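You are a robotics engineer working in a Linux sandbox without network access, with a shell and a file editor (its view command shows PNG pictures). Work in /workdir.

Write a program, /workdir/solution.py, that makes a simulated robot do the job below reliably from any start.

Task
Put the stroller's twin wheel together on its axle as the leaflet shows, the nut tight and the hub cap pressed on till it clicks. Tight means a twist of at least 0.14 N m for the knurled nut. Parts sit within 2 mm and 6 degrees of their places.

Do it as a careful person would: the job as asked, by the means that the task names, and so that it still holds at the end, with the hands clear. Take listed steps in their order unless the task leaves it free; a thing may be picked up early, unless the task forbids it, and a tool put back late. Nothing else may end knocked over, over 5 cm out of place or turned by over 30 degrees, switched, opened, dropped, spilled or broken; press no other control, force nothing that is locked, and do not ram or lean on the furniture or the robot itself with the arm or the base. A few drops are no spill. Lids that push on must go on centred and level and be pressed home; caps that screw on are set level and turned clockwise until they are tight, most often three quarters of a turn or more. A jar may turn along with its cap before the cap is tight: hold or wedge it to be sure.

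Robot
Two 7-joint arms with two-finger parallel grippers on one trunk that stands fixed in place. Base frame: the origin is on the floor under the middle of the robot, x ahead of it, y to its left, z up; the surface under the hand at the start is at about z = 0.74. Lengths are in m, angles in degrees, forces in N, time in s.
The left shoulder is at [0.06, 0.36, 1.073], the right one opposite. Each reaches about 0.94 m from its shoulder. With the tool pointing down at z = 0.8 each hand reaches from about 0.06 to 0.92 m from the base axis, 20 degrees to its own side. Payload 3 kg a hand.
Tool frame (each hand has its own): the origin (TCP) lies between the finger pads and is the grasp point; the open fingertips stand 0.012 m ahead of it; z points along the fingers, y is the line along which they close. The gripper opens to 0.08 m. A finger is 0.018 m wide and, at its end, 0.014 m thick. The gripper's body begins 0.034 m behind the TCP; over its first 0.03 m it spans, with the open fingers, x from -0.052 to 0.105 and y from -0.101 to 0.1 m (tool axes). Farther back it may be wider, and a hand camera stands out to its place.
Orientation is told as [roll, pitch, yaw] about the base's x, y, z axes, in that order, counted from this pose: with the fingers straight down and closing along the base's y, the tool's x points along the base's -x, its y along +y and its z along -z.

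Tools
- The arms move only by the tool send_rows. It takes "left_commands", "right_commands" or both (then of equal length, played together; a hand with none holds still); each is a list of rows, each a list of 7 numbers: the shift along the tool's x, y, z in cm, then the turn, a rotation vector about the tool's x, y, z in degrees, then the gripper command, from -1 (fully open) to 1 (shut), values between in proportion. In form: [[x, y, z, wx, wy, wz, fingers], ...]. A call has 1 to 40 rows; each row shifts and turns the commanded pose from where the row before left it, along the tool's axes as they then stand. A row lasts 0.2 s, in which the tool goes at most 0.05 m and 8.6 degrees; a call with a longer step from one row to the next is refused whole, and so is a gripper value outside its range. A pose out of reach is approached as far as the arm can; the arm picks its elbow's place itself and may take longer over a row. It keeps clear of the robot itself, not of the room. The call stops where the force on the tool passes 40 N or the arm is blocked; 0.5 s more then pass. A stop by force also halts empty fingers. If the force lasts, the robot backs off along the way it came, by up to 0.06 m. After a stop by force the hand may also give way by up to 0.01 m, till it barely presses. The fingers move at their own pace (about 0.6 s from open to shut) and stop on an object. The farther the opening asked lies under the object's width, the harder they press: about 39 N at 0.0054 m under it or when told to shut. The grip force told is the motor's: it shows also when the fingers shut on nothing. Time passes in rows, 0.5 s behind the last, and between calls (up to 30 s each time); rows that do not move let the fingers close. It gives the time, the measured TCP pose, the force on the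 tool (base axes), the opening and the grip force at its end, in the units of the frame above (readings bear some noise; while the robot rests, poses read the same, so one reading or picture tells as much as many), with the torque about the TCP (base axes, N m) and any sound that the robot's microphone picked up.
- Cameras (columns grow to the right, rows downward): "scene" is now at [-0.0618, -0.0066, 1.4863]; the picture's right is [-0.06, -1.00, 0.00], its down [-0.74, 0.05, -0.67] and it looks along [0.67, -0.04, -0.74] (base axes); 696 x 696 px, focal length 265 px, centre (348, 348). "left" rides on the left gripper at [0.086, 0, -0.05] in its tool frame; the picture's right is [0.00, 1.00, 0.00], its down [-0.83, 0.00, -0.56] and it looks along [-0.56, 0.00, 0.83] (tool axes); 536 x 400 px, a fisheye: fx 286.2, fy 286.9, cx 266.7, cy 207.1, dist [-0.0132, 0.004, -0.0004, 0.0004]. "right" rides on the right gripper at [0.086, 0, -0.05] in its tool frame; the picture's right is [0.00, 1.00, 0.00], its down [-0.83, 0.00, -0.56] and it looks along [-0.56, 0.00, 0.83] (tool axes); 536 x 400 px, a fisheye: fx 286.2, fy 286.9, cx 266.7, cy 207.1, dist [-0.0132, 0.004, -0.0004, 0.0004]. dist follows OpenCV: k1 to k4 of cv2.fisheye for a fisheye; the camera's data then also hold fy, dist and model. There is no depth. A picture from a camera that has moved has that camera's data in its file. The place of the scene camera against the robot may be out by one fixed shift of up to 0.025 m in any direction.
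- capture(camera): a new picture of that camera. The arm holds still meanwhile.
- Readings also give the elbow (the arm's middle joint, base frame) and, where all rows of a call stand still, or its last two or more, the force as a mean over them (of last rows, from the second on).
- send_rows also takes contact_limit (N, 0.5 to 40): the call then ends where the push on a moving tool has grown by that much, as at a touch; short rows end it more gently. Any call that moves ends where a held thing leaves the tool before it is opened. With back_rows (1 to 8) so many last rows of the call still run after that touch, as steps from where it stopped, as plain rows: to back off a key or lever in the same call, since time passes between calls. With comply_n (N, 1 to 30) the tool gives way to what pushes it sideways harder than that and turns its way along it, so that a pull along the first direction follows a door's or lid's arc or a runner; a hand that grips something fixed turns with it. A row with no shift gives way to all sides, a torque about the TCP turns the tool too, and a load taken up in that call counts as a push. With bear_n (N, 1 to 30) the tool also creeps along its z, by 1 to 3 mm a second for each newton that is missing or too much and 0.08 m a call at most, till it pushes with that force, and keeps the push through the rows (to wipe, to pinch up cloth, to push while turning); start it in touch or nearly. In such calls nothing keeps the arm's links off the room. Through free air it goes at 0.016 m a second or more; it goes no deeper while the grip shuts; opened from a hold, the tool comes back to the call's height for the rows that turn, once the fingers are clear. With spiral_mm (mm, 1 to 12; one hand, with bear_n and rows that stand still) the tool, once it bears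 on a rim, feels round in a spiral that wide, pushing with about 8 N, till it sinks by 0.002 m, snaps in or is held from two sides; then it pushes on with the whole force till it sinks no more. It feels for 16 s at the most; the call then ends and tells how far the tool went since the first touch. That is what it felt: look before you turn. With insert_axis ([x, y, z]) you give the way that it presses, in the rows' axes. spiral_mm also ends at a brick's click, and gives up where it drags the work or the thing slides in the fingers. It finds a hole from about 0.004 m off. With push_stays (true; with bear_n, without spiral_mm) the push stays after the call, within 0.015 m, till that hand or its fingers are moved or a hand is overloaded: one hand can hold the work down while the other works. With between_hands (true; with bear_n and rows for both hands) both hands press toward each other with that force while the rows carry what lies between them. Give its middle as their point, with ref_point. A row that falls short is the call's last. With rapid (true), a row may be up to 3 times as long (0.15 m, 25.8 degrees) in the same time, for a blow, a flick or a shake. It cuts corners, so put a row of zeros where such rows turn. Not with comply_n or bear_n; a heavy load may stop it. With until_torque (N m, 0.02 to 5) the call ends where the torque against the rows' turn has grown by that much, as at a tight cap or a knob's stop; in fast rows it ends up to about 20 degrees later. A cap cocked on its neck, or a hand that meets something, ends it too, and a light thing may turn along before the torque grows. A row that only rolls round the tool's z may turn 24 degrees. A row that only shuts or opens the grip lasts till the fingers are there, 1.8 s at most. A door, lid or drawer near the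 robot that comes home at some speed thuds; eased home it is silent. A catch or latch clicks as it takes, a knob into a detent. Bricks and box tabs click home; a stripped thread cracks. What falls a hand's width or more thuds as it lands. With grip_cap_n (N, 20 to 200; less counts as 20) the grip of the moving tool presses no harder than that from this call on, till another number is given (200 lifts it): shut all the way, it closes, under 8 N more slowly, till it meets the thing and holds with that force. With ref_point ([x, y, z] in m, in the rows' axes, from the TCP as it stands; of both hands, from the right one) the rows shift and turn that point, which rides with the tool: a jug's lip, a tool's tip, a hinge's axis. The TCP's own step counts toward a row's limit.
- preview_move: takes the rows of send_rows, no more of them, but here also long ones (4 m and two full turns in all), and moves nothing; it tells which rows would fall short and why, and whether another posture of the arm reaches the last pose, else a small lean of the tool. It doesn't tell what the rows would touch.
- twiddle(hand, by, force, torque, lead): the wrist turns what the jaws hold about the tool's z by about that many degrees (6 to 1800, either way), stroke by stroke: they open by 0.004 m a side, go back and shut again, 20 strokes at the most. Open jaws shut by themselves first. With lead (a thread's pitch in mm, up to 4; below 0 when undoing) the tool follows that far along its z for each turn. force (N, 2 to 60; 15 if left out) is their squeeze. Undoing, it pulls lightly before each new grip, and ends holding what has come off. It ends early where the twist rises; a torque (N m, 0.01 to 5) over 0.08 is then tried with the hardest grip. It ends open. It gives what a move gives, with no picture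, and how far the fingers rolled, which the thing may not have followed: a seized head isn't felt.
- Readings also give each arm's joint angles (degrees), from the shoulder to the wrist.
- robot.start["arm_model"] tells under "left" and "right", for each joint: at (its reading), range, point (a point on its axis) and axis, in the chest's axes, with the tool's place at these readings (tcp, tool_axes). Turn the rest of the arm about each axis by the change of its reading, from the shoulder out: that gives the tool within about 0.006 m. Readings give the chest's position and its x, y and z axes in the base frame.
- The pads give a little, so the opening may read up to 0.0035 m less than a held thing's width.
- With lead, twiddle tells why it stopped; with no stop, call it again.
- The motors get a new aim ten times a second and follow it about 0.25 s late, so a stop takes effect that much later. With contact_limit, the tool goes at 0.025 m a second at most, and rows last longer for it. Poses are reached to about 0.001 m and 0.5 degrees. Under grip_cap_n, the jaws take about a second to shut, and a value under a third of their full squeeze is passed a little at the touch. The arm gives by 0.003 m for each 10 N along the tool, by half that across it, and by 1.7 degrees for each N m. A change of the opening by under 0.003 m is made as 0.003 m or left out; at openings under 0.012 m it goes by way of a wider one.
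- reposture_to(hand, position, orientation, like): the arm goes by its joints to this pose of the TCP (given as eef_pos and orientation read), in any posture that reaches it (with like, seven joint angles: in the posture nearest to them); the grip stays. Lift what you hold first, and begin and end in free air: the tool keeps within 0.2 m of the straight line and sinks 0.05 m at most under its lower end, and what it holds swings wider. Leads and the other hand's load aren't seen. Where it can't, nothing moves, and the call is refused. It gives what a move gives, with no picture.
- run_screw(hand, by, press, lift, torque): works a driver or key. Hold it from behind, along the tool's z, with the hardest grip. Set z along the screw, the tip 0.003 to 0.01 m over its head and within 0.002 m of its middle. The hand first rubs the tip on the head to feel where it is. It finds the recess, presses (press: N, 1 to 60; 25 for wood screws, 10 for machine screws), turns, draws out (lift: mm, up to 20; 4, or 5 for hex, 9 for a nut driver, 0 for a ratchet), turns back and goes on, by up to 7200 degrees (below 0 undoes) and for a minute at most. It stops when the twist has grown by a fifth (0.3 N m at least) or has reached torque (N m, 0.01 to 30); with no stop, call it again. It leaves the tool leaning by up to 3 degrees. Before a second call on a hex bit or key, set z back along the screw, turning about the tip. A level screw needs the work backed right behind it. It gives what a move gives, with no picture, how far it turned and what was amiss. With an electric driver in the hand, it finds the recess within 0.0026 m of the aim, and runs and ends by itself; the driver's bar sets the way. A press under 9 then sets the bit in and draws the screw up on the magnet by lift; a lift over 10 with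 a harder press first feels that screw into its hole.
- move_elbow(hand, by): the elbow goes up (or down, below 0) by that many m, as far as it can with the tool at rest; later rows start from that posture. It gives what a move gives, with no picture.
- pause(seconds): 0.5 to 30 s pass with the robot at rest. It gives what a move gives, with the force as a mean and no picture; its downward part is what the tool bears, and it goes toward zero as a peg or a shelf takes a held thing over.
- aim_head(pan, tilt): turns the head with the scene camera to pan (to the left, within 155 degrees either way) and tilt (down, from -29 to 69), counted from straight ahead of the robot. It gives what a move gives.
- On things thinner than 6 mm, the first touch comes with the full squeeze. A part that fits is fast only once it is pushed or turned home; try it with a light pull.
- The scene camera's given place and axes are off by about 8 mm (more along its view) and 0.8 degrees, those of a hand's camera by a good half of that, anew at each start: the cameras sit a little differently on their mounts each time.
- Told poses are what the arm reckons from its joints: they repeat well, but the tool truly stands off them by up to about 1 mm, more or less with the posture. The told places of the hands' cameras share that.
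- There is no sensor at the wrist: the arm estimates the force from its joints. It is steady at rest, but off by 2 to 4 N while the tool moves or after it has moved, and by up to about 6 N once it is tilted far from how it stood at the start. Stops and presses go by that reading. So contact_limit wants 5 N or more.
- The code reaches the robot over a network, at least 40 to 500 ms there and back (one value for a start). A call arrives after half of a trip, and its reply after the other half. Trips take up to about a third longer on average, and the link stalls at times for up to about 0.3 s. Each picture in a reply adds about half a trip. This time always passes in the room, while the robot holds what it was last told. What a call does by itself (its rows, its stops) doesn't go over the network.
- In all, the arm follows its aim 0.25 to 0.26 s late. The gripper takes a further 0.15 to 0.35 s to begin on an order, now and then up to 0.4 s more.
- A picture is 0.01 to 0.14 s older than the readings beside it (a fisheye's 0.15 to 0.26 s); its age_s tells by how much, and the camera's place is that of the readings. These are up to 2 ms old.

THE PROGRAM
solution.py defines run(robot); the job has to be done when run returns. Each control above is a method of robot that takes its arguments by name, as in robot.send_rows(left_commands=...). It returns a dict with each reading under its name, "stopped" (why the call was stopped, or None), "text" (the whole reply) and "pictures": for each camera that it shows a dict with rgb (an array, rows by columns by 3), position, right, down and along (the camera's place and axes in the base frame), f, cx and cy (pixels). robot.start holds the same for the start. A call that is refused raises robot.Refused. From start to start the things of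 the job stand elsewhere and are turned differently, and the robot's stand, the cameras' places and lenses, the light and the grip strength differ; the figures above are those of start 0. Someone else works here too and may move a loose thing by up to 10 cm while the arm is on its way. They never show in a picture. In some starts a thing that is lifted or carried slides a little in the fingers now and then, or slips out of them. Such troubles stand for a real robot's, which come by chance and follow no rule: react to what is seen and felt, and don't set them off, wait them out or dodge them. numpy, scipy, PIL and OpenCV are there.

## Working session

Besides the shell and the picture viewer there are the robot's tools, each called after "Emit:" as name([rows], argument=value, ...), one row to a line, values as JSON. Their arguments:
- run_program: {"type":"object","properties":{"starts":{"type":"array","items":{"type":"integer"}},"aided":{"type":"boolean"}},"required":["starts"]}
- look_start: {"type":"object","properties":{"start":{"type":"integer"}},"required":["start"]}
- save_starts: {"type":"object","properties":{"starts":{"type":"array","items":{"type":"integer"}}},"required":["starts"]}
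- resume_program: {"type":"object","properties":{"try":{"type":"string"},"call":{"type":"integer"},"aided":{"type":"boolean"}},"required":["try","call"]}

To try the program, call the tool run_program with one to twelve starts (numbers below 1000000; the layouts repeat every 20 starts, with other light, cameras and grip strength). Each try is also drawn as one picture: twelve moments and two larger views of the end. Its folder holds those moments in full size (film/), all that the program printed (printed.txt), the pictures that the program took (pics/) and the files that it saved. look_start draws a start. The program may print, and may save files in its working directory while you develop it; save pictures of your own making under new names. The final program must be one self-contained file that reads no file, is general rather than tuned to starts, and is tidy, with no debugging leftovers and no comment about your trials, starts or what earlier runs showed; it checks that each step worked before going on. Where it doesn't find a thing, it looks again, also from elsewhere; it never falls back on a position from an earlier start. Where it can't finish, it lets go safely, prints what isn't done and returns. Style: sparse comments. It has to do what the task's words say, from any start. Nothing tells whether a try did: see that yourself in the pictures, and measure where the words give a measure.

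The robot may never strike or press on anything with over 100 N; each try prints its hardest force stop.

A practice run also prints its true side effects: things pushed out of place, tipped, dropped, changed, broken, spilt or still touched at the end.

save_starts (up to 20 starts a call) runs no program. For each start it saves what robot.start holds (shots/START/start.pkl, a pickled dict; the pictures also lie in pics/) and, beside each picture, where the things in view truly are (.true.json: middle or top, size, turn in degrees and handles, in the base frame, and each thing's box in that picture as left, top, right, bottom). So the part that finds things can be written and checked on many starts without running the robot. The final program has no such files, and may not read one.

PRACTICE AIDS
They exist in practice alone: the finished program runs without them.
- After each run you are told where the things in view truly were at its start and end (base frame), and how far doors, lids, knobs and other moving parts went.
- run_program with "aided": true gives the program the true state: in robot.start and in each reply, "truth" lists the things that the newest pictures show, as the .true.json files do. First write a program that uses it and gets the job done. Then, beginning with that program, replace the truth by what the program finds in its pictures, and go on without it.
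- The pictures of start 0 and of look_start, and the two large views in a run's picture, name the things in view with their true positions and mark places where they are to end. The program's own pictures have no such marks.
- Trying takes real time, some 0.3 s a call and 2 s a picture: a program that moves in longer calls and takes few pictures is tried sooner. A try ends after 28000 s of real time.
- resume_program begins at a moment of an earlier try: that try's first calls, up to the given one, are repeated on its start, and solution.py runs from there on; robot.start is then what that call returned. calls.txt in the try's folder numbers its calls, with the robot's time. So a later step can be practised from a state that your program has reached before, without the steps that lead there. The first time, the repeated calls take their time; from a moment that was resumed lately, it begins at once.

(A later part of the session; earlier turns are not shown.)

Emit:
run_program(starts=[101,103,106,108,109,113,114,115,119,102], aided=true)

```text
start 101: the program ran to its end; ended at 131 s after 110 calls; force stops 0; side effects: none; picture: runs/013_start101/film.png
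truly, at the start (base frame, m): axle wheel middle [0.606, -0.086, 0.807], turned -99.0 degrees; brake ring middle [0.693, 0.039, 0.754], turned 87.0 degrees; nylon washer middle [0.623, 0.16, 0.759], turned -90.0 degrees; ball bearing middle [0.693, 0.195, 0.761], turned -90.0 degrees; spacer sleeve middle [0.802, 0.23, 0.761], turned -105.0 degrees; ball bearing middle [0.693, 0.255, 0.761], turned -90.0 degrees; nylon washer middle [0.623, 0.215, 0.759], turned -90.0 degrees; loose wheel middle [0.781, -0.239, 0.763], turned 85.0 degrees; nylon washer middle [0.623, 0.27, 0.759], turned -90.0 degrees; leg bracket middle [0.796, 0.036, 0.766], turned -68.0 degrees; knurled nut middle [0.612, 0.027, 0.756], turned 64.0 degrees; hub cap middle [0.548, -0.372, 0.762], turned 131.0 degrees; blue work board middle [0.708, -0.065, 0.749], turned -90.0 degrees
truly, at the end (base frame, m): axle wheel middle [0.606, -0.086, 0.807], turned -99.0 degrees; brake ring middle [0.693, 0.039, 0.754], turned 87.0 degrees; nylon washer middle [0.623, 0.16, 0.759], turned -90.0 degrees; ball bearing middle [0.693, 0.195, 0.761], turned -90.0 degrees; spacer sleeve middle [0.802, 0.23, 0.761], turned -105.0 degrees; ball bearing middle [0.693, 0.255, 0.761], turned -90.0 degrees; nylon washer middle [0.623, 0.215, 0.759], turned -90.0 degrees; loose wheel middle [0.781, -0.239, 0.763], turned 85.0 degrees; nylon washer middle [0.623, 0.27, 0.759], turned -90.0 degrees; leg bracket middle [0.796, 0.036, 0.766], turned -68.0 degrees; knurled nut middle [0.612, 0.027, 0.756], turned 64.0 degrees; hub cap middle [0.548, -0.372, 0.762], turned 131.0 degrees
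  58.8 off [ 0.508 -0.18   0.745] r [0.5082, -0.1791, 0.7526] [-0.1, 0.0, 0.1] F [0.3, -0.7, -0.7] w 0.0 22.3 stopped in row 6 (right hand): the force on the tool changed by as much as was asked; the commanded pose now lies on the row's line, as far along as the tool got 
  62.0 off [ 0.5082 -0.1791  0.92  ] r [0.5077, -0.1805, 0.9175] [0.2, 0.1, -0.3] F [-1.5, 1.7, -0.6] w 0.0797 0.0  
  78.2 off [ 0.606 -0.086  1.   ] l [0.6065, -0.086, 1.0021] [0.0, -0.2, -90.0] F [-0.9, 1.2, 0.5] w 0.0799 0.1  
 125.6 off [0.508 0.22  0.745] l [0.5081, 0.2208, 0.7526] [0.0, 0.2, 0.0] F [-1.6, 0.5, 0.4] w 0.0 22.5 stopped in row 6 (left hand): the force on the tool changed by as much as was asked; the commanded pose now lies on the row's line, as far along as the tool got 
 128.8 off [0.5081 0.2207 0.92  ] l [0.508, 0.2205, 0.9171] [-0.1, -0.2, 0.1] F [-2.6, 1.1, -0.2] w 0.0799 0.0  
{'right': (np.float64(0.7526), np.float64(0.7525)), 'left': (np.float64(0.7526), np.float64(0.7526))}

start 103: the program ran to its end; ended at 178 s after 110 calls; force stops 2, the hardest at 40 N; side effects: none; picture: runs/013_start103/film.png
truly, at the start (base frame, m): axle wheel middle [0.668, 0.035, 0.807], turned -90.0 degrees; brake ring middle [0.585, 0.17, 0.754], turned -171.0 degrees; nylon washer middle [0.623, 0.26, 0.759], turned -90.0 degrees; ball bearing middle [0.693, 0.295, 0.761], turned -90.0 degrees; spacer sleeve middle [0.874, 0.257, 0.746], turned -91.0 degrees; ball bearing middle [0.693, 0.355, 0.761], turned -90.0 degrees; nylon washer middle [0.623, 0.315, 0.759], turned -90.0 degrees; loose wheel middle [0.767, -0.177, 0.763], turned -122.0 degrees; nylon washer middle [0.623, 0.37, 0.759], turned -90.0 degrees; leg bracket middle [0.821, 0.135,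 0.766], turned 108.0 degrees; knurled nut middle [0.552, -0.036, 0.753], turned 58.0 degrees; hub cap middle [0.706, -0.323, 0.765], turned 47.0 degrees
truly, at the end (base frame, m): axle wheel middle [0.668, 0.035, 0.807], turned -90.0 degrees; brake ring middle [0.67, 0.183, 0.754], turned -171.0 degrees; nylon washer middle [0.623, 0.26, 0.759], turned -90.0 degrees; ball bearing middle [0.693, 0.295, 0.761], turned -90.0 degrees; spacer sleeve middle [0.874, 0.257, 0.746], turned -91.0 degrees; ball bearing middle [0.693, 0.355, 0.761], turned -90.0 degrees; nylon washer middle [0.623, 0.315, 0.759], turned -90.0 degrees; loose wheel middle [0.767, -0.177, 0.763], turned -122.0 degrees; nylon washer middle [0.623, 0.37, 0.759], turned -90.0 degrees; leg bracket middle [0.821, 0.135, 0.766], turned 108.0 degrees; knurled nut middle [0.552, -0.036, 0.753], turned 58.0 degrees; hub cap middle [0.706, -0.323, 0.765], turned 47.0 degrees
  54.8 off [0.668 0.035 0.9  ] r [0.6675, 0.0349, 0.902] [-0.2, -0.2, 0.0] F [-0.7, -1.8, 1.3] w 0.08 0.2  
  65.0 off [ 0.767 -0.177  0.9  ] r [0.7667, -0.177, 0.8977] [-0.1, -0.1, 0.1] F [0.7, 0.2, 0.9] w 0.08 0.1  
  86.9 off [ 0.508 -0.18   0.745] r [0.5095, -0.1797, 0.7527] [-0.1, -0.2, -0.1] F [-0.3, 0.1, 2.5] w 0.0 0.0 stopped in row 6 (right hand): the force on the tool passed its limit at 40 N (the readings are from after the stop); the commanded pose is now the measured one {'stops so far': '1, the hardest at 40 N'}
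  90.9 off [ 0.5096 -0.1796  0.92  ] r [0.5097, -0.1791, 0.9176] [0.1, -0.1, 0.1] F [0.0, 0.8, 0.3] w 0.0797 0.0  {'stops so far': '1, the hardest at 40 N'}
 121.4 off [ 0.698 -0.055  0.96 ] l [0.6982, -0.0544, 0.9622] [-0.1, 0.2, 0.0] F [-0.4, -1.0, 0.2] w 0.08 0.0  {'stops so far': '1, the hardest at 40 N'}
 171.1 off [0.508 0.22  0.745] l [0.5076, 0.219, 0.7516] [0.0, 0.1, 0.0] F [-1.9, -1.4, 0.3] w 0.0099 0.0 stopped in row 6 (left hand): the force on the tool passed its limit at 40 N (the readings are from after the stop); the commanded pose is now the measured one {'stops so far': '2, the hardest at 40 N'}
 175.3 off [0.5077 0.219  0.92  ] l [0.508, 0.2198, 0.917] [-0.2, 0.1, 0.0] F [-0.5, -0.9, 1.8] w 0.08 0.0  {'stops so far': '2, the hardest at 40 N'}
{'right': (np.float64(0.7527), np.float64(0.7524)), 'left': (np.float64(0.7516), np.float64(0.7514))}

start 106: the program crashed; ended at 2 s after 2 calls; force stops 0; side effects: none; picture: runs/013_start106/film.png
truly, at the start (base frame, m): axle wheel middle [0.482, -0.117, 0.804], turned -137.0 degrees; brake ring middle [0.405, 0.034, 0.744], turned 23.0 degrees; nylon washer middle [0.573, 0.16, 0.759], turned -90.0 degrees; ball bearing middle [0.643, 0.195, 0.761], turned -90.0 degrees; spacer sleeve middle [0.633, 0.151, 0.761], turned 81.0 degrees; ball bearing middle [0.643, 0.255, 0.761], turned -90.0 degrees; nylon washer middle [0.573, 0.215, 0.759], turned -90.0 degrees; loose wheel middle [0.693, -0.265, 0.763], turned -70.0 degrees; nylon washer middle [0.573, 0.27, 0.759], turned -90.0 degrees; leg bracket middle [0.71, 0.063, 0.766], turned -14.0 degrees; knurled nut middle [0.509, 0.018, 0.756], turned 118.0 degrees; hub cap middle [0.574, -0.418, 0.765], turned 104.0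 degrees; blue work board middle [0.658, -0.065, 0.749], turned -90.0 degrees; twin wheel leaflet middle [0.936, -0.037, 0.873], turned -92.0 degrees
truly, at the end (base frame, m): axle wheel middle [0.482, -0.117, 0.804], turned -137.0 degrees; brake ring middle [0.405, 0.034, 0.744], turned 23.0 degrees; nylon washer middle [0.573, 0.16, 0.759], turned -90.0 degrees; ball bearing middle [0.643, 0.195, 0.761], turned -90.0 degrees; spacer sleeve middle [0.633, 0.151, 0.761], turned 81.0 degrees; ball bearing middle [0.643, 0.255, 0.761], turned -90.0 degrees; nylon washer middle [0.573, 0.215, 0.759], turned -90.0 degrees; loose wheel middle [0.693, -0.265, 0.763], turned -70.0 degrees; nylon washer middle [0.573, 0.27, 0.759], turned -90.0 degrees; leg bracket middle [0.71, 0.063, 0.766], turned -14.0 degrees; knurled nut middle [0.509, 0.018, 0.756], turned 118.0 degrees; hub cap middle [0.574, -0.418, 0.765], turned 104.0 degrees; blue work board middle [0.658, -0.065, 0.749], turned -90.0 degrees; twin wheel leaflet middle [0.936, -0.037, 0.873], turned -92.0 degrees
Traceback (most recent call last):
  File "solution.py", line 70, in run
    b.move(h,[0.66,y,1.0],ori()); snap(h,'far'); b.move(h,[0.40,y,1.02]); snap(h,'near'); b.move(h,PARK[h])
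                                  ~~~~^^^^^^^^^
  File "solution.py", line 65, in snap
    b.last=robot.send_rows(**{h+'_commands':[[0,0,0,0,0,0,b.grip[h]]]})
           ~~~~~~~~~~~~~~~^^^^^^^^^^^^^^^^^^^^^^^^^^^^^^^^^^^^^^^^^^^^^
Refused: -1.0025 is not a number from -1 to 1

start 108: the program ran to its end; ended at 144 s after 110 calls; force stops 0; side effects: none; picture: runs/013_start108/film.png
truly, at the start (base frame, m): axle wheel middle [0.576, 0.07, 0.804], turned 138.0 degrees; brake ring middle [0.546, -0.105, 0.744], turned 91.0 degrees; nylon washer middle [0.673, 0.21, 0.759], turned -90.0 degrees; ball bearing middle [0.743, 0.245, 0.761], turned -90.0 degrees; spacer sleeve middle [0.721, 0.191, 0.761], turned -102.0 degrees; ball bearing middle [0.743, 0.305, 0.761], turned -90.0 degrees; nylon washer middle [0.673, 0.265, 0.759], turned -90.0 degrees; loose wheel middle [0.807, -0.179, 0.763], turned 89.0 degrees; nylon washer middle [0.673, 0.32, 0.759], turned -90.0 degrees; leg bracket middle [0.854, 0.155, 0.766], turned 85.0 degrees; knurled nut middle [0.697, -0.113, 0.756], turned 59.0 degrees; hub cap middle [0.619, -0.378, 0.765], turned 66.0 degrees
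truly, at the end (base frame, m): axle wheel middle [0.576, 0.07, 0.804], turned 138.0 degrees; brake ring middle [0.546, -0.105, 0.744], turned 91.0 degrees; nylon washer middle [0.673, 0.21, 0.759], turned -90.0 degrees; ball bearing middle [0.743, 0.245, 0.761], turned -90.0 degrees; spacer sleeve middle [0.721, 0.191, 0.761], turned -102.0 degrees; ball bearing middle [0.743, 0.305, 0.761], turned -90.0 degrees; nylon washer middle [0.673, 0.265, 0.759], turned -90.0 degrees; loose wheel middle [0.807, -0.179, 0.763], turned 89.0 degrees; nylon washer middle [0.673, 0.32, 0.759], turned -90.0 degrees; leg bracket middle [0.854, 0.155, 0.766], turned 85.0 degrees; knurled nut middle [0.697, -0.113, 0.756], turned 59.0 degrees; hub cap middle [0.619, -0.378, 0.765], turned 66.0 degrees
  75.7 off [ 0.558 -0.18   0.745] r [0.5589, -0.18, 0.7521] [-0.1, 0.1, 0.3] F [-0.9, 1.0, 1.6] w 0.0 34.9 stopped in row 6 (right hand): the force on the tool changed by as much as was asked; the commanded pose now lies on the row's line, as far along as the tool got 
  79.2 off [ 0.5588 -0.1801  0.92  ] r [0.5576, -0.1808, 0.9181] [0.0, 0.1, -0.1] F [-0.3, 0.7, -1.9] w 0.08 0.1  
 138.4 off [0.558 0.22  0.745] l [0.5577, 0.2199, 0.7526] [0.1, 0.0, -0.2] F [0.7, 0.5, 1.0] w 0.0 31.0 stopped in row 6 (left hand): the force on the tool changed by as much as was asked; the commanded pose now lies on the row's line, as far along as the tool got 
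 141.9 off [0.5577 0.2199 0.92  ] l [0.5581, 0.2203, 0.9176] [-0.1, 0.0, 0.1] F [0.1, 1.8, -0.7] w 0.0798 0.1  
{'right': (np.float64(0.7521), np.float64(0.7521)), 'left': (np.float64(0.7526), np.float64(0.7525))}

start 109: the program ran to its end; ended at 135 s after 110 calls; force stops 0; side effects: none; picture: runs/013_start109/film.png
truly, at the start (base frame, m): axle wheel middle [0.618, -0.065, 0.807], turned -90.0 degrees; brake ring middle [0.369, -0.016, 0.744], turned 60.0 degrees; nylon washer middle [0.573, 0.16, 0.759], turned -90.0 degrees; ball bearing middle [0.643, 0.195, 0.761], turned -90.0 degrees; spacer sleeve middle [0.608, 0.204, 0.761], turned 9.0 degrees; ball bearing middle [0.643, 0.255, 0.761], turned -90.0 degrees; nylon washer middle [0.573, 0.215, 0.759], turned -90.0 degrees; loose wheel middle [0.721, -0.282, 0.763], turned 126.0 degrees; nylon washer middle [0.573, 0.27, 0.759], turned -90.0 degrees; leg bracket middle [0.772, -0.046, 0.766], turned 114.0 degrees; knurled nut middle [0.518, -0.035, 0.756], turned -86.0 degrees; hub cap middle [0.551, -0.416, 0.765], turned -164.0 degrees; blue work board middle [0.658, -0.065, 0.749], turned -90.0 degrees
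truly, at the end (base frame, m): axle wheel middle [0.618, -0.065, 0.807], turned -90.0 degrees; brake ring middle [0.369, -0.016, 0.744], turned 60.0 degrees; nylon washer middle [0.573, 0.16, 0.759], turned -90.0 degrees; ball bearing middle [0.643, 0.195, 0.761], turned -90.0 degrees; spacer sleeve middle [0.608, 0.204, 0.761], turned 9.0 degrees; ball bearing middle [0.643, 0.255, 0.761], turned -90.0 degrees; nylon washer middle [0.573, 0.215, 0.759], turned -90.0 degrees; loose wheel middle [0.721, -0.282, 0.763], turned 126.0 degrees; nylon washer middle [0.573, 0.27, 0.759], turned -90.0 degrees; leg bracket middle [0.772, -0.046, 0.766], turned 114.0 degrees; knurled nut middle [0.518, -0.035, 0.756], turned -86.0 degrees; hub cap middle [0.551, -0.416, 0.765], turned -164.0 degrees
  10.0 off [0.66 0.22 1.  ] l [0.6206, 0.2854, 1.0791] [-0.1, -0.6, 0.2] F [-0.1, 0.7, -1.7] w 0.08 0.0 stopped in row 3 (left hand): the arm was blocked (hand on something outside); the commanded pose is now the measured one {'the left wrist leant on something, up to 24 N': '', 'stops so far': 1}
  70.0 off [ 0.458 -0.18   0.765] r [0.456, -0.1802, 0.7652] [0.0, 0.1, -0.1] F [-0.2, -0.1, -2.5] w 0.0 32.6  {'stops so far': 1}
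  71.8 off [ 0.458 -0.18   0.745] r [0.4574, -0.1806, 0.7522] [-0.1, 0.0, -0.1] F [0.1, 0.9, 1.9] w 0.0 32.5 stopped in row 6 (right hand): the force on the tool changed by as much as was asked; the commanded pose now lies on the row's line, as far along as the tool got {'stops so far': 1}
  81.3 off [ 0.618 -0.065  0.9  ] l [0.6191, -0.0642, 0.9016] [-0.1, 0.1, 45.3] F [-1.0, 0.2, -2.2] w 0.08 0.1  {'stops so far': 1}
 100.3 off [ 0.648 -0.155  0.96 ] l [0.6466, -0.1567, 0.9599] [0.0, 0.3, -0.3] F [1.1, 0.7, -0.9] w 0.08 0.0  {'stops so far': 1}
 129.9 off [0.458 0.22  0.745] l [0.4582, 0.2199, 0.7524] [-0.2, -0.3, 0.0] F [-0.1, 1.6, -0.4] w 0.0 30.6 stopped in row 6 (left hand): the force on the tool changed by as much as was asked; the commanded pose now lies on the row's line, as far along as the tool got {'stops so far': 1}
 133.3 off [0.4582 0.2198 0.92  ] l [0.4585, 0.2187, 0.9171] [-0.1, 0.1, 0.0] F [-0.8, -0.6, -0.6] w 0.0798 0.0  {'stops so far': 1}
 135.2 off [0.4  0.42 1.  ] l [0.398, 0.4203, 1.001] [-0.3, 0.1, -0.1] F [1.0, -0.5, -2.4] w 0.0798 0.1  {'stops so far': 1}
{'right': (np.float64(0.7522), np.float64(0.7522)), 'left': (np.float64(0.7524), np.float64(0.7523))}

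start 113: the program ran to its end; ended at 122 s after 110 calls; force stops 1, the hardest at 40 N; side effects: none; picture: runs/013_start113/film.png
truly, at the start (base frame, m): axle wheel middle [0.586, 0.014, 0.807], turned -178.0 degrees; brake ring middle [0.498, 0.14, 0.751], turned 135.0 degrees; nylon washer middle [0.573, 0.21, 0.759], turned -90.0 degrees; ball bearing middle [0.643, 0.245, 0.761], turned -90.0 degrees; spacer sleeve middle [0.79, 0.214, 0.761], turned 110.0 degrees; ball bearing middle [0.643, 0.305, 0.761], turned -90.0 degrees; nylon washer middle [0.573, 0.265, 0.759], turned -90.0 degrees; loose wheel middle [0.724, -0.177, 0.763], turned 77.0 degrees; nylon washer middle [0.573, 0.32, 0.759], turned -90.0 degrees; leg bracket middle [0.764, 0.042, 0.766], turned -118.0 degrees; knurled nut middle [0.536, -0.095, 0.756], turned 165.0 degrees; hub cap middle [0.602, -0.348, 0.765], turned 93.0 degrees; blue work board middle [0.658, -0.015, 0.749], turned -90.0 degrees
truly, at the end (base frame, m): axle wheel middle [0.586, 0.014, 0.807], turned -178.0 degrees; brake ring middle [0.498, 0.14, 0.751], turned 135.0 degrees; nylon washer middle [0.573, 0.21, 0.759], turned -90.0 degrees; ball bearing middle [0.643, 0.245, 0.761], turned -90.0 degrees; spacer sleeve middle [0.79, 0.214, 0.761], turned 110.0 degrees; ball bearing middle [0.643, 0.305, 0.761], turned -90.0 degrees; nylon washer middle [0.573, 0.265, 0.759], turned -90.0 degrees; loose wheel middle [0.724, -0.177, 0.763], turned 77.0 degrees; nylon washer middle [0.573, 0.32, 0.759], turned -90.0 degrees; leg bracket middle [0.764, 0.042, 0.766], turned -118.0 degrees; knurled nut middle [0.536, -0.095, 0.756], turned 165.0 degrees; hub cap middle [0.602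, -0.348, 0.765], turned 93.0 degrees
  59.2 off [ 0.458 -0.18   0.745] r [0.4583, -0.1798, 0.7525] [0.0, 0.0, 0.1] F [0.3, -2.7, 4.2] w 0.01 0.0 stopped in row 6 (right hand): the force on the tool passed its limit at 40 N (the readings are from after the stop); the commanded pose is now the measured one {'stops so far': '1, the hardest at 40 N'}
  62.3 off [ 0.4583 -0.1798  0.92  ] r [0.4574, -0.1801, 0.918] [0.1, 0.1, 0.1] F [1.7, -0.4, 0.3] w 0.08 0.1  {'stops so far': '1, the hardest at 40 N'}
 117.6 off [0.458 0.22  0.745] l [0.4575, 0.2195, 0.7522] [0.0, 0.1, 0.2] F [0.1, -0.5, 2.6] w 0.0 19.2 stopped in row 6 (left hand): the force on the tool changed by as much as was asked; the commanded pose now lies on the row's line, as far along as the tool got {'stops so far': '1, the hardest at 40 N'}
 122.5 off [0.4  0.42 1.  ] l [0.401, 0.4203, 0.9978] [-0.3, 0.1, -0.3] F [-0.1, -1.5, -1.7] w 0.0798 0.1  {'stops so far': '1, the hardest at 40 N'}
{'right': (np.float64(0.7525), np.float64(0.7525)), 'left': (np.float64(0.7522), np.float64(0.7522))}

start 114: the program ran to its end; ended at 124 s after 110 calls; force stops 0; side effects: none; picture: runs/013_start114/film.png
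truly, at the start (base frame, m): axle wheel middle [0.668, -0.069, 0.807], turned -89.0 degrees; brake ring middle [0.543, 0.052, 0.751], turned -71.0 degrees; nylon washer middle [0.62, 0.156, 0.759], turned -89.0 degrees; ball bearing middle [0.689, 0.191, 0.761], turned -89.0 degrees; spacer sleeve middle [0.775, 0.277, 0.761], turned 136.0 degrees; ball bearing middle [0.689, 0.251, 0.761], turned -89.0 degrees; nylon washer middle [0.619, 0.211, 0.759], turned -89.0 degrees; loose wheel middle [0.804, -0.271, 0.763], turned 91.0 degrees; nylon washer middle [0.618, 0.266, 0.759], turned -89.0 degrees; leg bracket middle [0.81, 0.033, 0.766], turned -76.0 degrees; knurled nut middle [0.551, -0.094, 0.752], turned -87.0 degrees; hub cap middle [0.677, -0.449, 0.765], turned -109.0 degrees; blue work board middle [0.708, -0.068, 0.749], turned -89.0 degrees; twin wheel leaflet middle [0.995, -0.09, 0.873], turned -91.0 degrees
truly, at the end (base frame, m): axle wheel middle [0.668, -0.069, 0.807], turned -89.0 degrees; brake ring middle [0.543, 0.052, 0.751], turned -71.0 degrees; nylon washer middle [0.62, 0.156, 0.759], turned -89.0 degrees; ball bearing middle [0.689, 0.191, 0.761], turned -89.0 degrees; spacer sleeve middle [0.775, 0.277, 0.761], turned 136.0 degrees; ball bearing middle [0.689, 0.251, 0.761], turned -89.0 degrees; nylon washer middle [0.619, 0.211, 0.759], turned -89.0 degrees; loose wheel middle [0.804, -0.271, 0.763], turned 91.0 degrees; nylon washer middle [0.618, 0.266, 0.759], turned -89.0 degrees; leg bracket middle [0.81, 0.033, 0.766], turned -76.0 degrees; knurled nut middle [0.551, -0.094, 0.752], turned -87.0 degrees; hub cap middle [0.677, -0.449, 0.765], turned -109.0 degrees
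  57.5 off [ 0.508 -0.18   0.765] r [0.5077, -0.1809, 0.7668] [-0.1, 0.3, -0.1] F [0.5, -0.5, 0.4] w 0.0 28.3  
  59.2 off [ 0.508 -0.18   0.745] r [0.5083, -0.1806, 0.7518] [-0.1, 0.2, -0.1] F [-0.9, 0.8, 1.5] w 0.0 28.3 stopped in row 6 (right hand): the force on the tool changed by as much as was asked; the commanded pose now lies on the row's line, as far along as the tool got 
  64.3 off [ 0.4  -0.42  1.  ] r [0.3993, -0.42, 0.9977] [0.2, -0.3, 0.0] F [0.1, 0.4, -0.8] w 0.0796 0.1  
  84.7 off [ 0.698 -0.159  0.96 ] l [0.6894, -0.1353, 0.9605] [-0.1, 0.0, -0.1] F [0.9, 1.2, 1.2] w 0.08 0.0  
 118.6 off [0.508 0.22  0.745] l [0.5068, 0.2198, 0.7521] [0.0, -0.1, 0.0] F [2.3, 1.9, -0.2] w 0.0 27.2 stopped in row 6 (left hand): the force on the tool changed by as much as was asked; the commanded pose now lies on the row's line, as far along as the tool got 
 121.7 off [0.5069 0.2197 0.92  ] l [0.507, 0.2199, 0.9174] [-0.1, 0.1, 0.3] F [3.5, 2.7, -1.2] w 0.0798 0.0  
{'right': (np.float64(0.7518), np.float64(0.7518)), 'left': (np.float64(0.7521), np.float64(0.7521))}

start 115: the program ran to its end; ended at 145 s after 110 calls; force stops 1, the hardest at 41 N; side effects: none; picture: runs/013_start115/film.png
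truly, at the start (base frame, m): axle wheel middle [0.59, -0.138, 0.805], turned -167.0 degrees; brake ring middle [0.671, 0.095, 0.754], turned 2.0 degrees; nylon washer middle [0.673, 0.21, 0.759], turned -90.0 degrees; ball bearing middle [0.743, 0.245, 0.761], turned -90.0 degrees; spacer sleeve middle [0.884, 0.288, 0.761], turned -147.0 degrees; ball bearing middle [0.743, 0.305, 0.761], turned -90.0 degrees; nylon washer middle [0.673, 0.265, 0.759], turned -90.0 degrees; loose wheel middle [0.793, -0.215, 0.763], turned -70.0 degrees; nylon washer middle [0.673, 0.32, 0.759], turned -90.0 degrees; leg bracket middle [0.788, -0.022, 0.766], turned 7.0 degrees; knurled nut middle [0.617, 0.018, 0.756], turned 108.0 degrees; hub cap middle [0.698, -0.371, 0.765], turned 90.0 degrees; blue work board middle [0.758, -0.015, 0.749], turned -90.0 degrees
truly, at the end (base frame, m): axle wheel middle [0.593, -0.137, 0.805], turned -170.0 degrees; brake ring middle [0.671, 0.095, 0.754], turned 2.0 degrees; nylon washer middle [0.673, 0.21, 0.759], turned -90.0 degrees; ball bearing middle [0.743, 0.245, 0.761], turned -90.0 degrees; spacer sleeve middle [0.884, 0.288, 0.761], turned -147.0 degrees; ball bearing middle [0.743, 0.305, 0.761], turned -90.0 degrees; nylon washer middle [0.673, 0.265, 0.759], turned -90.0 degrees; loose wheel middle [0.793, -0.215, 0.763], turned -70.0 degrees; nylon washer middle [0.673, 0.32, 0.759], turned -90.0 degrees; leg bracket middle [0.788, -0.022, 0.766], turned 7.0 degrees; knurled nut middle [0.617, 0.018, 0.756], turned 108.0 degrees; hub cap middle [0.698, -0.371, 0.765], turned 90.0 degrees
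  59.7 off [ 0.558 -0.18   0.765] r [0.5588, -0.1825, 0.7829] [-0.4, 0.2, -0.5] F [-0.4, -1.7, 5.0] w 0.0005 1.8 stopped in row 4 (right hand): the force on the tool passed its limit at 41 N (the readings are from after the stop); the commanded pose is now the measured one {'stops so far': '1, the hardest at 41 N'}
  60.9 off [ 0.558 -0.18   0.745] r [0.5588, -0.1818, 0.7827] [-0.4, 0.2, -0.5] F [0.0, -0.7, 1.9] w 0.0003 0.6 stopped in row 2 (right hand): the force on the tool changed by as much as was asked; the commanded pose now lies on the row's line, as far along as the tool got {'stops so far': '1, the hardest at 41 N'}
  64.2 off [ 0.5586 -0.1812  0.92  ] r [0.5586, -0.1813, 0.9173] [0.2, 0.0, 0.2] F [0.3, 0.9, -0.8] w 0.08 0.1  {'stops so far': '1, the hardest at 41 N'}
  66.5 off [ 0.4  -0.42  1.  ] r [0.3998, -0.4187, 1.0017] [0.4, -0.1, 0.2] F [-1.0, 2.0, -1.6] w 0.08 0.1  {'stops so far': '1, the hardest at 41 N'}
  90.8 off [ 0.62  -0.228  0.96 ] l [0.6168, -0.2158, 0.96] [0.1, 0.0, 0.1] F [0.2, 0.6, 2.0] w 0.08 0.1  {'stops so far': '1, the hardest at 41 N'}
 139.3 off [0.558 0.22  0.745] l [0.5588, 0.2199, 0.7523] [-0.3, 0.0, -0.1] F [-0.2, 1.3, 1.9] w 0.0 19.0 stopped in row 6 (left hand): the force on the tool changed by as much as was asked; the commanded pose now lies on the row's line, as far along as the tool got {'stops so far': '1, the hardest at 41 N'}
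{'right': (np.float64(0.7827), np.float64(0.7828)), 'left': (np.float64(0.7523), np.float64(0.7522))}

start 119: the program ran to its end; ended at 141 s after 110 calls; force stops 1, the hardest at 40 N; side effects: none; picture: runs/013_start119/film.png
truly, at the start (base frame, m): axle wheel middle [0.619, -0.069, 0.807], turned -89.0 degrees; brake ring middle [0.532, 0.052, 0.754], turned -88.0 degrees; nylon washer middle [0.572, 0.155, 0.759], turned -89.0 degrees; ball bearing middle [0.642, 0.191, 0.761], turned -89.0 degrees; spacer sleeve middle [0.574, 0.108, 0.761], turned 127.0 degrees; ball bearing middle [0.641, 0.251, 0.761], turned -89.0 degrees; nylon washer middle [0.571, 0.21, 0.759], turned -89.0 degrees; loose wheel middle [0.724, -0.265, 0.763], turned -162.0 degrees; nylon washer middle [0.571, 0.265, 0.759], turned -89.0 degrees; leg bracket middle [0.769, 0.06, 0.766], turned -110.0 degrees; knurled nut middle [0.502, -0.16, 0.752], turned 93.0 degrees; hub cap middle [0.498, -0.373, 0.761], turned -88.0 degrees; blue work board middle [0.659, -0.069, 0.749], turned -89.0 degrees
truly, at the end (base frame, m): axle wheel middle [0.619, -0.069, 0.807], turned -89.0 degrees; brake ring middle [0.532, 0.052, 0.754], turned -88.0 degrees; nylon washer middle [0.572, 0.155, 0.759], turned -89.0 degrees; ball bearing middle [0.642, 0.191, 0.761], turned -89.0 degrees; spacer sleeve middle [0.574, 0.108, 0.761], turned 127.0 degrees; ball bearing middle [0.641, 0.251, 0.761], turned -89.0 degrees; nylon washer middle [0.571, 0.21, 0.759], turned -89.0 degrees; loose wheel middle [0.717, -0.334, 0.763], turned -162.0 degrees; nylon washer middle [0.571, 0.265, 0.759], turned -89.0 degrees; leg bracket middle [0.769, 0.06, 0.766],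 turned -110.0 degrees; knurled nut middle [0.502, -0.16, 0.752], turned 93.0 degrees; hub cap middle [0.498, -0.373, 0.761], turned -88.0 degrees
  68.0 off [ 0.459 -0.18   0.745] r [0.4598, -0.1804, 0.7524] [-0.1, -0.1, 0.0] F [-0.3, 0.6, -0.1] w 0.0099 0.0 stopped in row 6 (right hand): the force on the tool passed its limit at 40 N (the readings are from after the stop); the commanded pose is now the measured one {'stops so far': '1, the hardest at 40 N'}
  71.5 off [ 0.4598 -0.1803  0.92  ] r [0.4594, -0.1806, 0.9173] [0.1, -0.4, -0.1] F [1.2, -0.6, 0.0] w 0.0796 0.1  {'stops so far': '1, the hardest at 40 N'}
  99.8 off [ 0.619 -0.069  0.9  ] l [0.6182, -0.0689, 0.9024] [-0.2, -0.2, -0.1] F [-0.9, 1.3, 0.0] w 0.08 0.1  {'stops so far': '1, the hardest at 40 N'}
 131.8 off [0.459 0.22  0.92 ] l [0.4576, 0.221, 0.9214] [-0.1, -0.4, 0.0] F [-0.6, -0.3, 0.3] w 0.0 22.5  {'stops so far': '1, the hardest at 40 N'}
 135.4 off [0.459 0.22  0.745] l [0.4586, 0.2201, 0.7523] [0.0, 0.1, 0.0] F [0.3, -0.2, 0.5] w 0.0 22.6 stopped in row 6 (left hand): the force on the tool changed by as much as was asked; the commanded pose now lies on the row's line, as far along as the tool got {'stops so far': '1, the hardest at 40 N'}
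 139.0 off [0.4586 0.22   0.92  ] l [0.4587, 0.2197, 0.9178] [-0.1, -0.3, -0.1] F [1.0, 0.5, -0.7] w 0.08 0.1  {'stops so far': '1, the hardest at 40 N'}
{'right': (np.float64(0.7524), np.float64(0.7523)), 'left': (np.float64(0.7523), np.float64(0.7522))}

start 102: the program ran to its end; ended at 144 s after 110 calls; force stops 1, the hardest at 40 N; side effects: none; picture: runs/013_start102/film.png
truly, at the start (base frame, m): axle wheel middle [0.718, -0.015, 0.807], turned -90.0 degrees; brake ring middle [0.551, 0.047, 0.744], turned 43.0 degrees; nylon washer middle [0.673, 0.21, 0.759], turned -90.0 degrees; ball bearing middle [0.743, 0.245, 0.761], turned -90.0 degrees; spacer sleeve middle [0.796, 0.276, 0.761], turned 178.0 degrees; ball bearing middle [0.743, 0.305, 0.761], turned -90.0 degrees; nylon washer middle [0.673, 0.265, 0.759], turned -90.0 degrees; loose wheel middle [0.846, -0.212, 0.763], turned -175.0 degrees; nylon washer middle [0.673, 0.32, 0.759], turned -90.0 degrees; leg bracket middle [0.848, 0.108, 0.766], turned 84.0 degrees; knurled nut middle [0.571, -0.108, 0.746], turned -166.0 degrees; hub cap middle [0.629, -0.355, 0.765], turned -158.0 degrees; blue work board middle [0.758, -0.015, 0.749], turned -90.0 degrees
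truly, at the end (base frame, m): axle wheel middle [0.718, -0.015, 0.807], turned -90.0 degrees; brake ring middle [0.528, -0.01, 0.744], turned 43.0 degrees; nylon washer middle [0.673, 0.21, 0.759], turned -90.0 degrees; ball bearing middle [0.743, 0.245, 0.761], turned -90.0 degrees; spacer sleeve middle [0.796, 0.276, 0.761], turned 178.0 degrees; ball bearing middle [0.743, 0.305, 0.761], turned -90.0 degrees; nylon washer middle [0.673, 0.265, 0.759], turned -90.0 degrees; loose wheel middle [0.846, -0.212, 0.763], turned -175.0 degrees; nylon washer middle [0.673, 0.32, 0.759], turned -90.0 degrees; leg bracket middle [0.848, 0.108, 0.766], turned 84.0 degrees; knurled nut middle [0.571, -0.108, 0.746], turned -166.0 degrees; hub cap middle [0.629, -0.355, 0.765], turned -158.0 degrees
  40.4 off [ 0.748 -0.105  0.96 ] r [0.7486, -0.1048, 0.9619] [0.1, 0.1, 0.1] F [0.8, 1.3, -1.2] w 0.08 0.0  
  68.0 off [ 0.558 -0.18   0.745] r [0.5583, -0.1793, 0.7523] [0.0, -0.1, -0.2] F [0.2, 1.8, 0.7] w 0.0 22.5 stopped in row 5 (right hand): the force on the tool changed by as much as was asked; the commanded pose now lies on the row's line, as far along as the tool got 
  71.4 off [ 0.5581 -0.1796  0.92  ] r [0.557, -0.1798, 0.9172] [0.1, 0.0, -0.1] F [0.3, -0.5, -2.2] w 0.0794 0.1  
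  93.6 off [0.688 0.075 0.96 ] l [0.6875, 0.0749, 0.962] [-0.2, 0.0, 0.2] F [0.1, 0.4, -0.5] w 0.08 0.0  
  97.0 off [ 0.748 -0.105  0.96 ] l [0.7354, -0.0715, 0.9594] [0.1, -0.2, -0.4] F [-0.7, -0.2, -1.6] w 0.08 0.0  
 121.5 off [0.796 0.276 0.9  ] l [0.7942, 0.2778, 0.8993] [0.1, 0.3, 0.0] F [0.0, 0.4, -0.3] w 0.08 0.0  
 133.5 off [0.558 0.22  0.92 ] l [0.5595, 0.2189, 0.9192] [0.0, 0.4, 0.0] F [-1.8, -0.3, -0.9] w 0.0 22.8  
 137.6 off [0.558 0.22  0.745] l [0.5573, 0.2201, 0.7522] [0.0, 0.0, 0.1] F [-1.0, 0.1, 0.2] w 0.0019 0.0 stopped in row 6 (left hand): the force on the tool passed its limit at 40 N (the readings are from after the stop); the commanded pose is now the measured one {'stops so far': '1, the hardest at 40 N'}
 141.5 off [0.5573 0.22   0.92  ] l [0.5574, 0.2203, 0.9175] [0.0, -0.1, 0.0] F [-1.8, -0.2, -0.4] w 0.0794 0.0  {'stops so far': '1, the hardest at 40 N'}
{'right': (np.float64(0.7523), np.float64(0.7523)), 'left': (np.float64(0.7522), np.float64(0.7521))}
```

```bash
cd /workdir; for r in $(ls -d runs/*|tail -10); do echo $r $(tail -1 $r/printed.txt | sed 's/np.float64//g') $(grep -c off $r/printed.txt); done
```

```text
runs/013_start101 {'right': ((0.7526), (0.7525)), 'left': ((0.7526), (0.7526))} 5
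runs/013_start102 {'right': ((0.7523), (0.7523)), 'left': ((0.7522), (0.7521))} 9
runs/013_start103 {'right': ((0.7527), (0.7524)), 'left': ((0.7516), (0.7514))} 7
runs/013_start106 Refused: -1.0025 is not a number from -1 to 1 0
runs/013_start108 {'right': ((0.7521), (0.7521)), 'left': ((0.7526), (0.7525))} 4
runs/013_start109 {'right': ((0.7522), (0.7522)), 'left': ((0.7524), (0.7523))} 8
runs/013_start113 {'right': ((0.7525), (0.7525)), 'left': ((0.7522), (0.7522))} 4
runs/013_start114 {'right': ((0.7518), (0.7518)), 'left': ((0.7521), (0.7521))} 6
runs/013_start115 {'right': ((0.7827), (0.7828)), 'left': ((0.7523), (0.7522))} 6
runs/013_start119 {'right': ((0.7524), (0.7523)), 'left': ((0.7523), (0.7522))} 6
```

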